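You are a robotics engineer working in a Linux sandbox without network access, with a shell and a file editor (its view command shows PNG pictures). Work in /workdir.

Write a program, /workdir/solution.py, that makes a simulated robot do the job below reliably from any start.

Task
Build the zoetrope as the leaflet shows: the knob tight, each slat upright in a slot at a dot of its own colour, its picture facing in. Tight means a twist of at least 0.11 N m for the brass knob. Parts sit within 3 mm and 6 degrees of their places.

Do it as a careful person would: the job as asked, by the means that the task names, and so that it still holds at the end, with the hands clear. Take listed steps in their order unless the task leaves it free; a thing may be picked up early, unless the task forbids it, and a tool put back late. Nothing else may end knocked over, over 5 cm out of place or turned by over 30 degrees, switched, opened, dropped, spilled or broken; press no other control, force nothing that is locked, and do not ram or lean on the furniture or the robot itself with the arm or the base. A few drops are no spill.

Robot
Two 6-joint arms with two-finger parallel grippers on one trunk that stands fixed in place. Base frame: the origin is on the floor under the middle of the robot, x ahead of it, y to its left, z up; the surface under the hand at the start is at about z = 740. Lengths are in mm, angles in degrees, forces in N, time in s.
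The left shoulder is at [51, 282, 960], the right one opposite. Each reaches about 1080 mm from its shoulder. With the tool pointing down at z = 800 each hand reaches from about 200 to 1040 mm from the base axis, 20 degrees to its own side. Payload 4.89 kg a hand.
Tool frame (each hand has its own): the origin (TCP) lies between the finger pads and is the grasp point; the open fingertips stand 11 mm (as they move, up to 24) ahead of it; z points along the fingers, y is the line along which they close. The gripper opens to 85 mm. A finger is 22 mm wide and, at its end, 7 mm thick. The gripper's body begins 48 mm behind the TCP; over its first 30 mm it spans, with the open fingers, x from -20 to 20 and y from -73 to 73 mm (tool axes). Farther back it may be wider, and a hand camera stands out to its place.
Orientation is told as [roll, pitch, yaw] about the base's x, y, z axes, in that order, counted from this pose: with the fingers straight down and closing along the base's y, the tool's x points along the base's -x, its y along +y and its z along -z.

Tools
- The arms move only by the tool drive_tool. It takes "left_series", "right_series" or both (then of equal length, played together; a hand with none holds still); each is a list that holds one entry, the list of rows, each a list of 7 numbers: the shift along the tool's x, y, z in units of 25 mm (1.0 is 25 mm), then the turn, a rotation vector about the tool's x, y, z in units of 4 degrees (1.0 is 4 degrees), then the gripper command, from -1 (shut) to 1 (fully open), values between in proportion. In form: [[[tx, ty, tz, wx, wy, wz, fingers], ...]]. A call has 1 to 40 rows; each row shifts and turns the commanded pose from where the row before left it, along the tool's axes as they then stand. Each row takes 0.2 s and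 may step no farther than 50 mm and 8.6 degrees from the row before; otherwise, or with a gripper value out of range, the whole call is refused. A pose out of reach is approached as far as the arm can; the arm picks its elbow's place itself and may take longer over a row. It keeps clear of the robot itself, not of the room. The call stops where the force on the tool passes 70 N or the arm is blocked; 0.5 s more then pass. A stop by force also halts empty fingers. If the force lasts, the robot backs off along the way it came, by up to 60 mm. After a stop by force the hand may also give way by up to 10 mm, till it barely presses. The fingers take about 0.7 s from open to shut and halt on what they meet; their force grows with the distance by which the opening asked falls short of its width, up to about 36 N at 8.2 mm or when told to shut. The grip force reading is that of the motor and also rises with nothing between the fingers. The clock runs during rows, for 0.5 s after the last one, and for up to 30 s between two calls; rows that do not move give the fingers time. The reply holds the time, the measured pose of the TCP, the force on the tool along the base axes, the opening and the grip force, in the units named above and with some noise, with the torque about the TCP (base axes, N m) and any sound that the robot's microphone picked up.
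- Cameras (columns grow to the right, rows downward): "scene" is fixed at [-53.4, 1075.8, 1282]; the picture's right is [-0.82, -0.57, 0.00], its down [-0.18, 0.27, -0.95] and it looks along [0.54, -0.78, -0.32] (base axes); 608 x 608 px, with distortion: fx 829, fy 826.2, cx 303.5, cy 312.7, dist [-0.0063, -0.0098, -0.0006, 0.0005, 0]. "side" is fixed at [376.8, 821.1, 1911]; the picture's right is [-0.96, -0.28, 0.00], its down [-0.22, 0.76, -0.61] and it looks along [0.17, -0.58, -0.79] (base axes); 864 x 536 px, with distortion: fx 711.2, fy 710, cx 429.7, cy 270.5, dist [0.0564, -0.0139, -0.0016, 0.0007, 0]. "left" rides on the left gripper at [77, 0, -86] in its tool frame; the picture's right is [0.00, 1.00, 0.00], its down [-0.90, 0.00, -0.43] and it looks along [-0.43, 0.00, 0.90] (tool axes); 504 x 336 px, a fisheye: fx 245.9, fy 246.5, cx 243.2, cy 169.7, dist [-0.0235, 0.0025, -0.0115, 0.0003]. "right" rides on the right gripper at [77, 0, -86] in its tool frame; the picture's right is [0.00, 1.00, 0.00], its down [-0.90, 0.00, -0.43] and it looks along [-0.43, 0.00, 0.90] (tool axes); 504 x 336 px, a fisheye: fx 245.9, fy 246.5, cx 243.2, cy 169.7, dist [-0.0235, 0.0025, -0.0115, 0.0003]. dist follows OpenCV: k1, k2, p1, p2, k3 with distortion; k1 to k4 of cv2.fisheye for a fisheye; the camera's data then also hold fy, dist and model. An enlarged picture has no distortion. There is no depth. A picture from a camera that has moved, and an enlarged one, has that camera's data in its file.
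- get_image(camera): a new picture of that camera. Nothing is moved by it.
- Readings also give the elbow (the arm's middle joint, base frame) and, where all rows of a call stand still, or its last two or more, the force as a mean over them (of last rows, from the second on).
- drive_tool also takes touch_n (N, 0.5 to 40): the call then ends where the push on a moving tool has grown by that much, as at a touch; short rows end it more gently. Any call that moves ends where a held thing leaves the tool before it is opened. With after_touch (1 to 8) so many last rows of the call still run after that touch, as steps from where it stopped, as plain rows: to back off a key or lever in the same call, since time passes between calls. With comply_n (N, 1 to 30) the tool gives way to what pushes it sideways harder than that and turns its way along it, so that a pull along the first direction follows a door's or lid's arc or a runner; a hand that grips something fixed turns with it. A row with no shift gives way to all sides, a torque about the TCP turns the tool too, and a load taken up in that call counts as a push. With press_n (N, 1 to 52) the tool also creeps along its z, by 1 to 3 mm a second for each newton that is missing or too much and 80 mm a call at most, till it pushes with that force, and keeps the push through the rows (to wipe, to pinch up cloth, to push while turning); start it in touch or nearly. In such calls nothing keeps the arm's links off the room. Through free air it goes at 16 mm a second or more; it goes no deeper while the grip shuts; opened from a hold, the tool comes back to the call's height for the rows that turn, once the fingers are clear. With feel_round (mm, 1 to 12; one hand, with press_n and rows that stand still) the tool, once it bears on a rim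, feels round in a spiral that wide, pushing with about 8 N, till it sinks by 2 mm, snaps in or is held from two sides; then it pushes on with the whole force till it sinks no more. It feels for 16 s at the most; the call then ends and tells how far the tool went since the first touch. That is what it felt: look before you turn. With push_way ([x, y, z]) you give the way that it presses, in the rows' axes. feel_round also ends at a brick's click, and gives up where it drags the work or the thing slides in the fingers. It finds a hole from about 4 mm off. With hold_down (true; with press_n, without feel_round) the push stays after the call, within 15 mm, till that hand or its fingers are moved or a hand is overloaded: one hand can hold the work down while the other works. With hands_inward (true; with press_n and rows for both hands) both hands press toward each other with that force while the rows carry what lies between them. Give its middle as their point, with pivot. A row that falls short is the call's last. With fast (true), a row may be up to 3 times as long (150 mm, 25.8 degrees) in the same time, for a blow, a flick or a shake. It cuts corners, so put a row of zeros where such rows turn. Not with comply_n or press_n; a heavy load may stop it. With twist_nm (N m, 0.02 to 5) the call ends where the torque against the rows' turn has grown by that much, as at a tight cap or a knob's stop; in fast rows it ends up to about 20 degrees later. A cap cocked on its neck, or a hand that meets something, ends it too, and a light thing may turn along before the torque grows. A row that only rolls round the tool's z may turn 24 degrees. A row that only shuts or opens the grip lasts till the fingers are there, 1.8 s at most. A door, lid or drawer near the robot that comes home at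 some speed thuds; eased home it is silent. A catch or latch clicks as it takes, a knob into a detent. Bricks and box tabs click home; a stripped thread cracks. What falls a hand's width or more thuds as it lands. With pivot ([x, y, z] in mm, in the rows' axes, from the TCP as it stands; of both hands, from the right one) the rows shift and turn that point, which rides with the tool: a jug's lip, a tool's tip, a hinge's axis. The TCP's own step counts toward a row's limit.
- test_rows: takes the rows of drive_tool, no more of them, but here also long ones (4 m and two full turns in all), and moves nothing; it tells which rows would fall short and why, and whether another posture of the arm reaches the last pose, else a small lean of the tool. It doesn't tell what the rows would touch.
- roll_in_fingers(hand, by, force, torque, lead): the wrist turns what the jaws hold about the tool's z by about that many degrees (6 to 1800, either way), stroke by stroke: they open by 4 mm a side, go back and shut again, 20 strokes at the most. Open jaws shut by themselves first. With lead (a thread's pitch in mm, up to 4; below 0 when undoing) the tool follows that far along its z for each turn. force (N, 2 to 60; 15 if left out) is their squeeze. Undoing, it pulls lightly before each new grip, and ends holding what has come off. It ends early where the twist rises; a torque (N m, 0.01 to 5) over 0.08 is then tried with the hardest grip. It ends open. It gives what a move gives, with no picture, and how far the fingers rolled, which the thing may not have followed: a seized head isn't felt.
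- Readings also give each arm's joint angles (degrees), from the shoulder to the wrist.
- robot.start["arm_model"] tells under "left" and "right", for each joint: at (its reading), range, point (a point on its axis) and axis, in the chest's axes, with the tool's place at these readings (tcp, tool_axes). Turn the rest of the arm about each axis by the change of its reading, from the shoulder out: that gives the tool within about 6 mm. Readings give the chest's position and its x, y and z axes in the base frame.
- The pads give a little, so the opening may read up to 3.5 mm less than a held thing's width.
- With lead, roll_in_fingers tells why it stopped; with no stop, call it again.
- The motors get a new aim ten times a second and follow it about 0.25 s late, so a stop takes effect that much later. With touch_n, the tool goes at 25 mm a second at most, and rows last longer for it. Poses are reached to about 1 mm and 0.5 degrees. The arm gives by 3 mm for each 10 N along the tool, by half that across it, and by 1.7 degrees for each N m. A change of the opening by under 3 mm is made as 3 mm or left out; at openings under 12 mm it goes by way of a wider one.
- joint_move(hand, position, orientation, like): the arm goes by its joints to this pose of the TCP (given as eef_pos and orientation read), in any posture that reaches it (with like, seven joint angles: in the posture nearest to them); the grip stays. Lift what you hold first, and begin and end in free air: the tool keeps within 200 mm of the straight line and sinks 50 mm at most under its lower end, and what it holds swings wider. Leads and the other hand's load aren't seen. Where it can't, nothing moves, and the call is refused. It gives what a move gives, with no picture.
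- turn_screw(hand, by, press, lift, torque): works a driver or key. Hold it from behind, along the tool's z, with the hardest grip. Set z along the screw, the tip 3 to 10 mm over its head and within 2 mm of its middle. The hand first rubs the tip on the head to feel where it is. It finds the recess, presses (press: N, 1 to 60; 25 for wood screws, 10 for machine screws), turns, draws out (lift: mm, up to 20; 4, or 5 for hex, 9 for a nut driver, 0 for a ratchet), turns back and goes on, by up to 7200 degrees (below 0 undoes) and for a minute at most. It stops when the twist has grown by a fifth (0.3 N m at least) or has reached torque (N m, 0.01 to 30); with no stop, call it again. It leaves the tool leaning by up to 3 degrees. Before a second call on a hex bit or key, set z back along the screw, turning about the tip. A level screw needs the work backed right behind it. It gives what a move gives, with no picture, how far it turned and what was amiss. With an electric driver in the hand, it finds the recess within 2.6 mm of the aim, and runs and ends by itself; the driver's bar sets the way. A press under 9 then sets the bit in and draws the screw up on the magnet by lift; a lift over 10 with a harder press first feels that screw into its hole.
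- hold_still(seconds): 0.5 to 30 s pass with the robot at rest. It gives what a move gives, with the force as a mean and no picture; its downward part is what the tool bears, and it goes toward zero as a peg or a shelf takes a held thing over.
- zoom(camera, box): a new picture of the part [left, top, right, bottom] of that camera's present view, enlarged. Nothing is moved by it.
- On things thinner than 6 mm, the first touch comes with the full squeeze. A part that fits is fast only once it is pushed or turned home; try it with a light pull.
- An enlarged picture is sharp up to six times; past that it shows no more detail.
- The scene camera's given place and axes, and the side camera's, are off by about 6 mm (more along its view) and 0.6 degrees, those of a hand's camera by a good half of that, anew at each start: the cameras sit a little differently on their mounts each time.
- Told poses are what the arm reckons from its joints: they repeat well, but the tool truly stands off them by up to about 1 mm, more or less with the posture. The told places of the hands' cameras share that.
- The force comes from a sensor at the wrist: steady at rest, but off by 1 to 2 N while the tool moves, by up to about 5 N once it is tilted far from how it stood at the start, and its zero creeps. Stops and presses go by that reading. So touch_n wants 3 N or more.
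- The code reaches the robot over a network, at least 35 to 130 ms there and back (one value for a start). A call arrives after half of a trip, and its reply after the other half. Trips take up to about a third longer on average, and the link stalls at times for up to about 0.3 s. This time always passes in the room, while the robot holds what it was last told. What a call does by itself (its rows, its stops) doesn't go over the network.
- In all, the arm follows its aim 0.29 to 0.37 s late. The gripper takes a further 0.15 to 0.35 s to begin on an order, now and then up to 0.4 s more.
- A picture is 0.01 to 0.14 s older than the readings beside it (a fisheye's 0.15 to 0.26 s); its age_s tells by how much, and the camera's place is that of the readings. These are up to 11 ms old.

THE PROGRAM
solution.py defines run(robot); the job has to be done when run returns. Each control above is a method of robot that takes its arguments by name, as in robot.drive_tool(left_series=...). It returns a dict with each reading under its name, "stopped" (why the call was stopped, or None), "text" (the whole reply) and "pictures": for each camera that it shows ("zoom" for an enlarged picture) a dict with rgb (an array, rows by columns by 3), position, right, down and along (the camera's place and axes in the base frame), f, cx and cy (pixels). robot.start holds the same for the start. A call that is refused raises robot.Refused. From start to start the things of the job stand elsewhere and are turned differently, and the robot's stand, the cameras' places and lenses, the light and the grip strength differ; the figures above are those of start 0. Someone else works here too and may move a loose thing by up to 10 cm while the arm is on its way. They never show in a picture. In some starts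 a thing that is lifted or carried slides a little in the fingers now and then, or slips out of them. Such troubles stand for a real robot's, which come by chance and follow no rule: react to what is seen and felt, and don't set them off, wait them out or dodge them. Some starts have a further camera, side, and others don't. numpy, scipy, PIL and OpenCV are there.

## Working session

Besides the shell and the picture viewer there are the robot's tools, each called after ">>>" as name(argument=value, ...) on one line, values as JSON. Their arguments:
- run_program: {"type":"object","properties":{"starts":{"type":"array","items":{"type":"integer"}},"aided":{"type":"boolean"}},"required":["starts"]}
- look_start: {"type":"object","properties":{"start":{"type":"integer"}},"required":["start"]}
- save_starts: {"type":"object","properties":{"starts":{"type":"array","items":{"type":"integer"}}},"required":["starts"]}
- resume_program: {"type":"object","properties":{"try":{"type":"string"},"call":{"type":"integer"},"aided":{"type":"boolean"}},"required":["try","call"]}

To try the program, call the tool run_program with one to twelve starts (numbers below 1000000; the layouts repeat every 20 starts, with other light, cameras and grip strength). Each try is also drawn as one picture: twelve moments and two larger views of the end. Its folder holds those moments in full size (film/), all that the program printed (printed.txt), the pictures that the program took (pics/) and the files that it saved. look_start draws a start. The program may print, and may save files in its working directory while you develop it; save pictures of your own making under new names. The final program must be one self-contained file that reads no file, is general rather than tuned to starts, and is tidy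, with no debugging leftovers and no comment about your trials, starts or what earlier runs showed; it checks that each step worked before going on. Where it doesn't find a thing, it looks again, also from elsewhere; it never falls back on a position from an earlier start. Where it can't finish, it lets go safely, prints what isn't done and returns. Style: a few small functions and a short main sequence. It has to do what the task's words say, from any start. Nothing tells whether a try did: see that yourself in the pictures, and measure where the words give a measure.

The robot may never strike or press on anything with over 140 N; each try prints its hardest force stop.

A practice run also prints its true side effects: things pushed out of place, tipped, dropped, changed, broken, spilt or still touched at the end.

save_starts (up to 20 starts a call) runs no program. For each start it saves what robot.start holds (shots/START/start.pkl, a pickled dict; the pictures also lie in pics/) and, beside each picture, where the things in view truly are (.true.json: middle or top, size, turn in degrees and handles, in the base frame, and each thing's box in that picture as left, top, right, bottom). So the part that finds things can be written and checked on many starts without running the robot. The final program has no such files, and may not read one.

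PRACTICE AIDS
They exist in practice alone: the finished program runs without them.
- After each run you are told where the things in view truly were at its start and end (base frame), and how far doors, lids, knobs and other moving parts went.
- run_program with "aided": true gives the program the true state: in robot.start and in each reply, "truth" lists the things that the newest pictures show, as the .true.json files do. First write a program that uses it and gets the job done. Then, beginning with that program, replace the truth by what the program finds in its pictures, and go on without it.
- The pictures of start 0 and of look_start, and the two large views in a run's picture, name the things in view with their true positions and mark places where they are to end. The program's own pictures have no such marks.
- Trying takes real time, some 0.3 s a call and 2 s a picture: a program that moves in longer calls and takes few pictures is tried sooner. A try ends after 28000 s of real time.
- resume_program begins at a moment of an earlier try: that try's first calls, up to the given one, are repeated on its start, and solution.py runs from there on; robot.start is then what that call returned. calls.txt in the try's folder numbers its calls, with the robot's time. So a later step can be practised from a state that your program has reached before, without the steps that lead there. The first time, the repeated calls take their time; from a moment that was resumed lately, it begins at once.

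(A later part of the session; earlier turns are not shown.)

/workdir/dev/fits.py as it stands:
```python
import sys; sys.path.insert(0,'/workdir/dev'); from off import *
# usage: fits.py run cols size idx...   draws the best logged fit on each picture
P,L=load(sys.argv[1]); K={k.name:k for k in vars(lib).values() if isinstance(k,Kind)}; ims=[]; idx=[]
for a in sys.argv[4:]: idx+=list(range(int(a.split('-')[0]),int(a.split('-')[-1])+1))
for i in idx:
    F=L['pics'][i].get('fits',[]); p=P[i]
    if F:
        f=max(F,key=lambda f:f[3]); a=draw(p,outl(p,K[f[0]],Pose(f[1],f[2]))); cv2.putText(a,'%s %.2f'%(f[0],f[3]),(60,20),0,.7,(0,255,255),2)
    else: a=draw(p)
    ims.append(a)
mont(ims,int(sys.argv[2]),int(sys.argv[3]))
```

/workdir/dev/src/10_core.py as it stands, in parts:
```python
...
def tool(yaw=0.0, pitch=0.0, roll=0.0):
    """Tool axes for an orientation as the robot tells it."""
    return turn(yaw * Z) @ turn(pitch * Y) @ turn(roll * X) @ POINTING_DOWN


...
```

View /tmp/m.png

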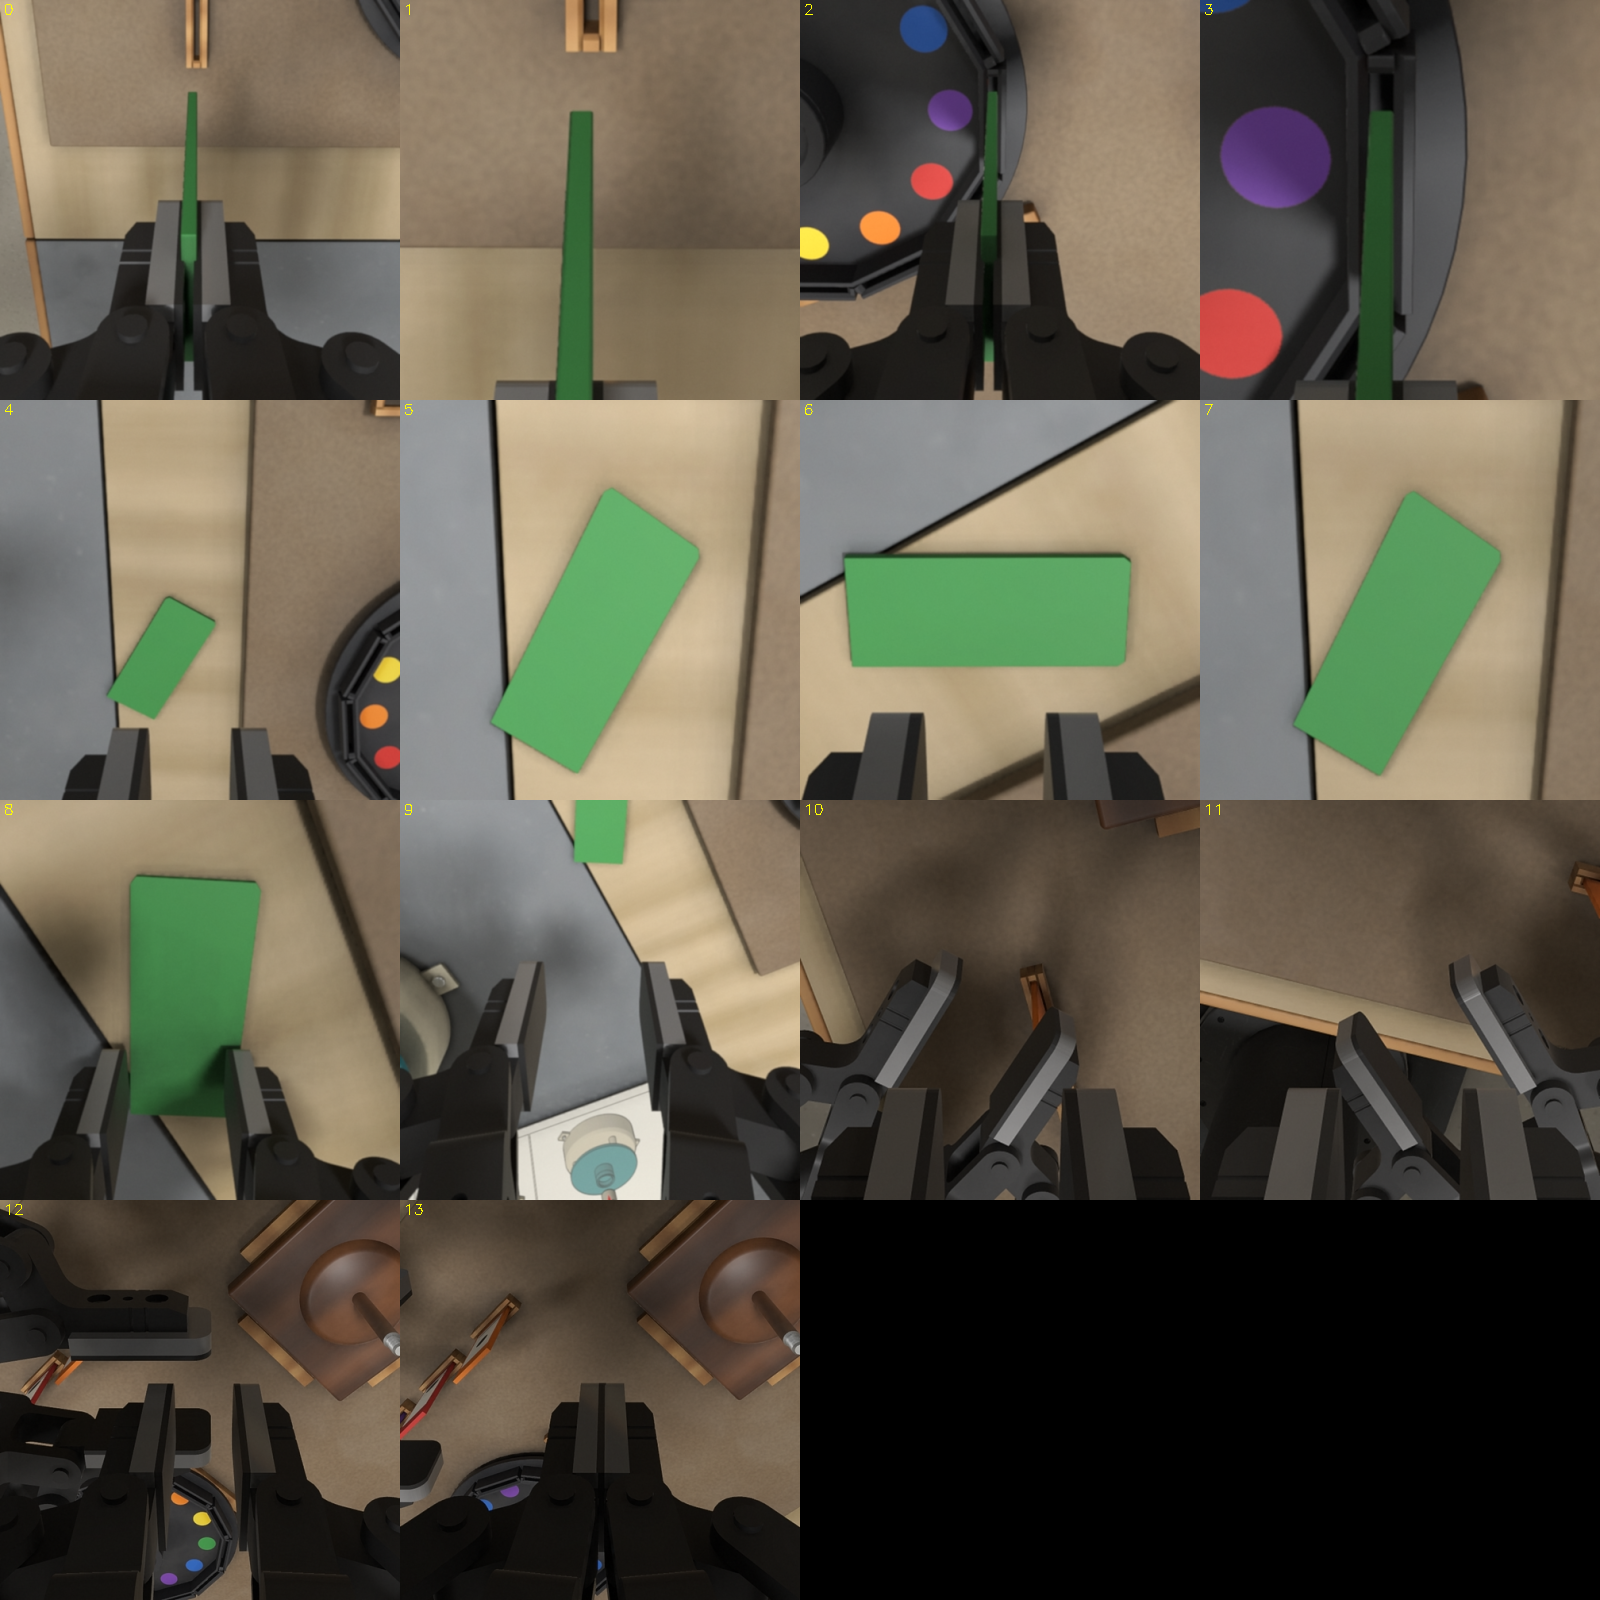

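```bash
cd /workdir
for s in 016_start23 017_start25 017_start29 017_start21; do echo == $s; grep -E 'sunk|in hand knob|rolled|twist ' runs/$s/debug.txt | grep -v '   \. ' | cut -c1-150; done; grep -A12 'in hand knob' runs/017_start38/debug.txt | cut -c1-420; tail -n 30 runs/017_start25/calls.txt | head -5; python dev/fits.py 017_start25 3 520 $(grep 'look_at_disc' runs/017_start25/debug.txt | awk '{print $3}' | tail -n 6 | tr '\n' ' ')
```

```text
== 016_start23
212.2 sunk collar 73.58 of 74.0
275.7 sunk bearing 14.82 of 61.0
340.8 sunk disc 54.29 of 57.0
402.7 sunk bearing 14.04 of 31.0
460.2 sunk washer 20.21 of 22.0
510.1 in hand knob [-0.61 -0.36  0.32] [ 0.15 -0.53  0.  ] 0.87
512.1 sunk knob 3.26 of 8
556.4 rolled 600.0 6.31 None
603.0 rolled 1200.0 5.71 None
650.5 rolled 1800.0 3.11 None
693.6 rolled 2149.0 1.81 the twist at the wrist rose to the torque asked for
699.4 twist -33.8 [ 0.   -0.03  0.2 ]
700.8 twist -35.9 [-0.01 -0.11  0.31]
== 017_start25
224.5 sunk collar 74.48 of 74.0
285.4 sunk bearing 13.2 of 61.0
352.2 sunk disc 53.76 of 57.0
416.4 sunk bearing 12.89 of 31.0
477.0 sunk washer 20.15 of 22.0
528.4 in hand knob [ 0.21  0.23 -0.32] [-0.02  0.1  -0.  ] 0.88
530.8 sunk knob 3.61 of 8
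574.8 rolled 600.0 5.15 None
621.9 rolled 1200.0 3.95 None
668.7 rolled 1800.0 2.55 None
711.2 rolled 2155.0 0.95 the twist at the wrist rose to the torque asked for
717.4 twist -23.0 [0.01 0.04 0.2 ]
718.8 twist -24.8 [0.02 0.02 0.21]
720.3 twist -26.8 [0.15 0.02 0.21]
721.7 twist -28.9 [ 0.03 -0.08  0.22]
723.1 twist -30.6 [ 0.11 -0.1   0.33]
== 017_start29
214.7 sunk collar 72.75 of 74.0
271.1 sunk bearing 13.09 of 61.0
334.8 sunk disc 52.31 of 57.0
395.9 sunk bearing 13.27 of 31.0
451.6 sunk washer 13.54 of 22.0
500.7 in hand knob [-0.58 -0.01  0.66] [-0.01  0.24  0.  ] 0.94
502.8 sunk knob 3.09 of 8
546.0 rolled 600.0 10.23 None
593.1 rolled 1200.0 5.53 None
640.2 rolled 1800.0 3.83 None
684.5 rolled 2258.0 1.83 the twist at the wrist rose to the torque asked for
691.8 twist -33.0 [-0.01  0.05  0.19]
693.2 twist -34.5 [-0.04  0.    0.38]
== 017_start21
204.4 sunk collar 13.6 of 74.0
265.0 sunk bearing 13.08 of 61.0
329.4 sunk disc 55.51 of 57.0
389.7 sunk bearing 13.82 of 31.0
444.6 sunk washer 13.27 of 22.0
492.5 in hand knob [ 0.27 -0.09  0.02] [-0.05  0.85 -0.  ] 0.88
494.5 sunk knob 3.07 of 8
537.3 rolled 600.0 7.66 None
582.7 rolled 1200.0 5.66 None
628.1 rolled 1800.0 2.86 None
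669.4 rolled 2157.0 1.56 the twist at the wrist rose to the torque asked for
674.4 twist -25.7 [-0.02  0.02  0.19]
675.7 twist -28.1 [-0.05  0.16  0.13]
677.0 twist -30.0 [-0.04  0.2   0.1 ]
678.3 twist -31.8 [0.03 0.16 0.08]
679.6 twist -34.2 [0.02 0.08 0.04]
680.9 twist -36.0 [-0.02  0.07  0.11]
682.2 twist -37.9 [-0.04 -0.03  0.17]
683.5 twist -39.9 [-0.03  0.14  0.14]
512.8 in hand knob [-0.98 -0.21  0.18] [ 0.01 -0.55  0.  ] 0.9
514.7    . l 7 rows {'touch_n': 4, 'comply_n': 2} [692.0, -10.9, 878.4] [0.2, 0.1, -29.1] gap 28.5 F [-0.3, 0.6, 0.1] T [-0.05, -0.03, -0.01] stopped in row 5 (left hand): the force on the tool changed by as much as was asked; the commanded pose now li 
514.7 sunk knob 0.6 of 8
558.1    . l  [690.8, -9.9, 875.7] [0.7, 0.3, -89.6] gap 43.7 F [0.3, 0.2, 0.2] T [-0.02, 0.04, 0.01]  fingers rolled: 600.0|strokes: 5
558.1 rolled 600.0 8.87 None
560.9    . l 10 rows  [692.1, -10.8, 876.8] [0.0, 0.3, -24.3] gap 43.7 F [-0.6, -0.2, 0.4] T [0.05, -0.1, -0.01]  
604.9    . l  [691.1, -10.0, 874.5] [-0.2, 0.2, -84.0] gap 43.7 F [0.0, -0.1, -0.3] T [0.03, 0.0, 0.0]  fingers rolled: 600.0|strokes: 5
604.9 rolled 1200.0 7.67 None
607.7    . l 10 rows  [691.3, -11.0, 874.3] [-0.3, 0.1, -24.2] gap 43.7 F [-0.5, -0.1, 0.5] T [0.04, -0.06, -0.03]  
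652.0    . l  [690.9, -9.8, 872.0] [-0.7, 0.1, -84.3] gap 44.5 F [-0.9, -0.5, 0.2] T [0.09, -0.14, -0.01]  fingers rolled: 600.0|strokes: 5
652.0 rolled 1800.0 5.17 None
654.8    . l 10 rows  [692.0, -11.3, 872.0] [-0.3, -0.1, -24.2] gap 41.7 F [-0.1, -0.1, 0.1] T [0.03, -0.01, 0.01]  
696.1    . l  [690.7, -10.2, 869.9] [-0.2, 0.2, -114.5] gap 43.3 F [-0.2, 0.3, 0.1] T [-0.02, -0.05, 0.0] the twist at the wrist rose to the torque asked for fingers rolled: 452.0|strokes: 5
622 1367.8 s drive_tool
623 1370.8 s drive_tool
624 1374.0 s drive_tool
625 1374.1 s zoom
626 1377.0 s drive_tool
```

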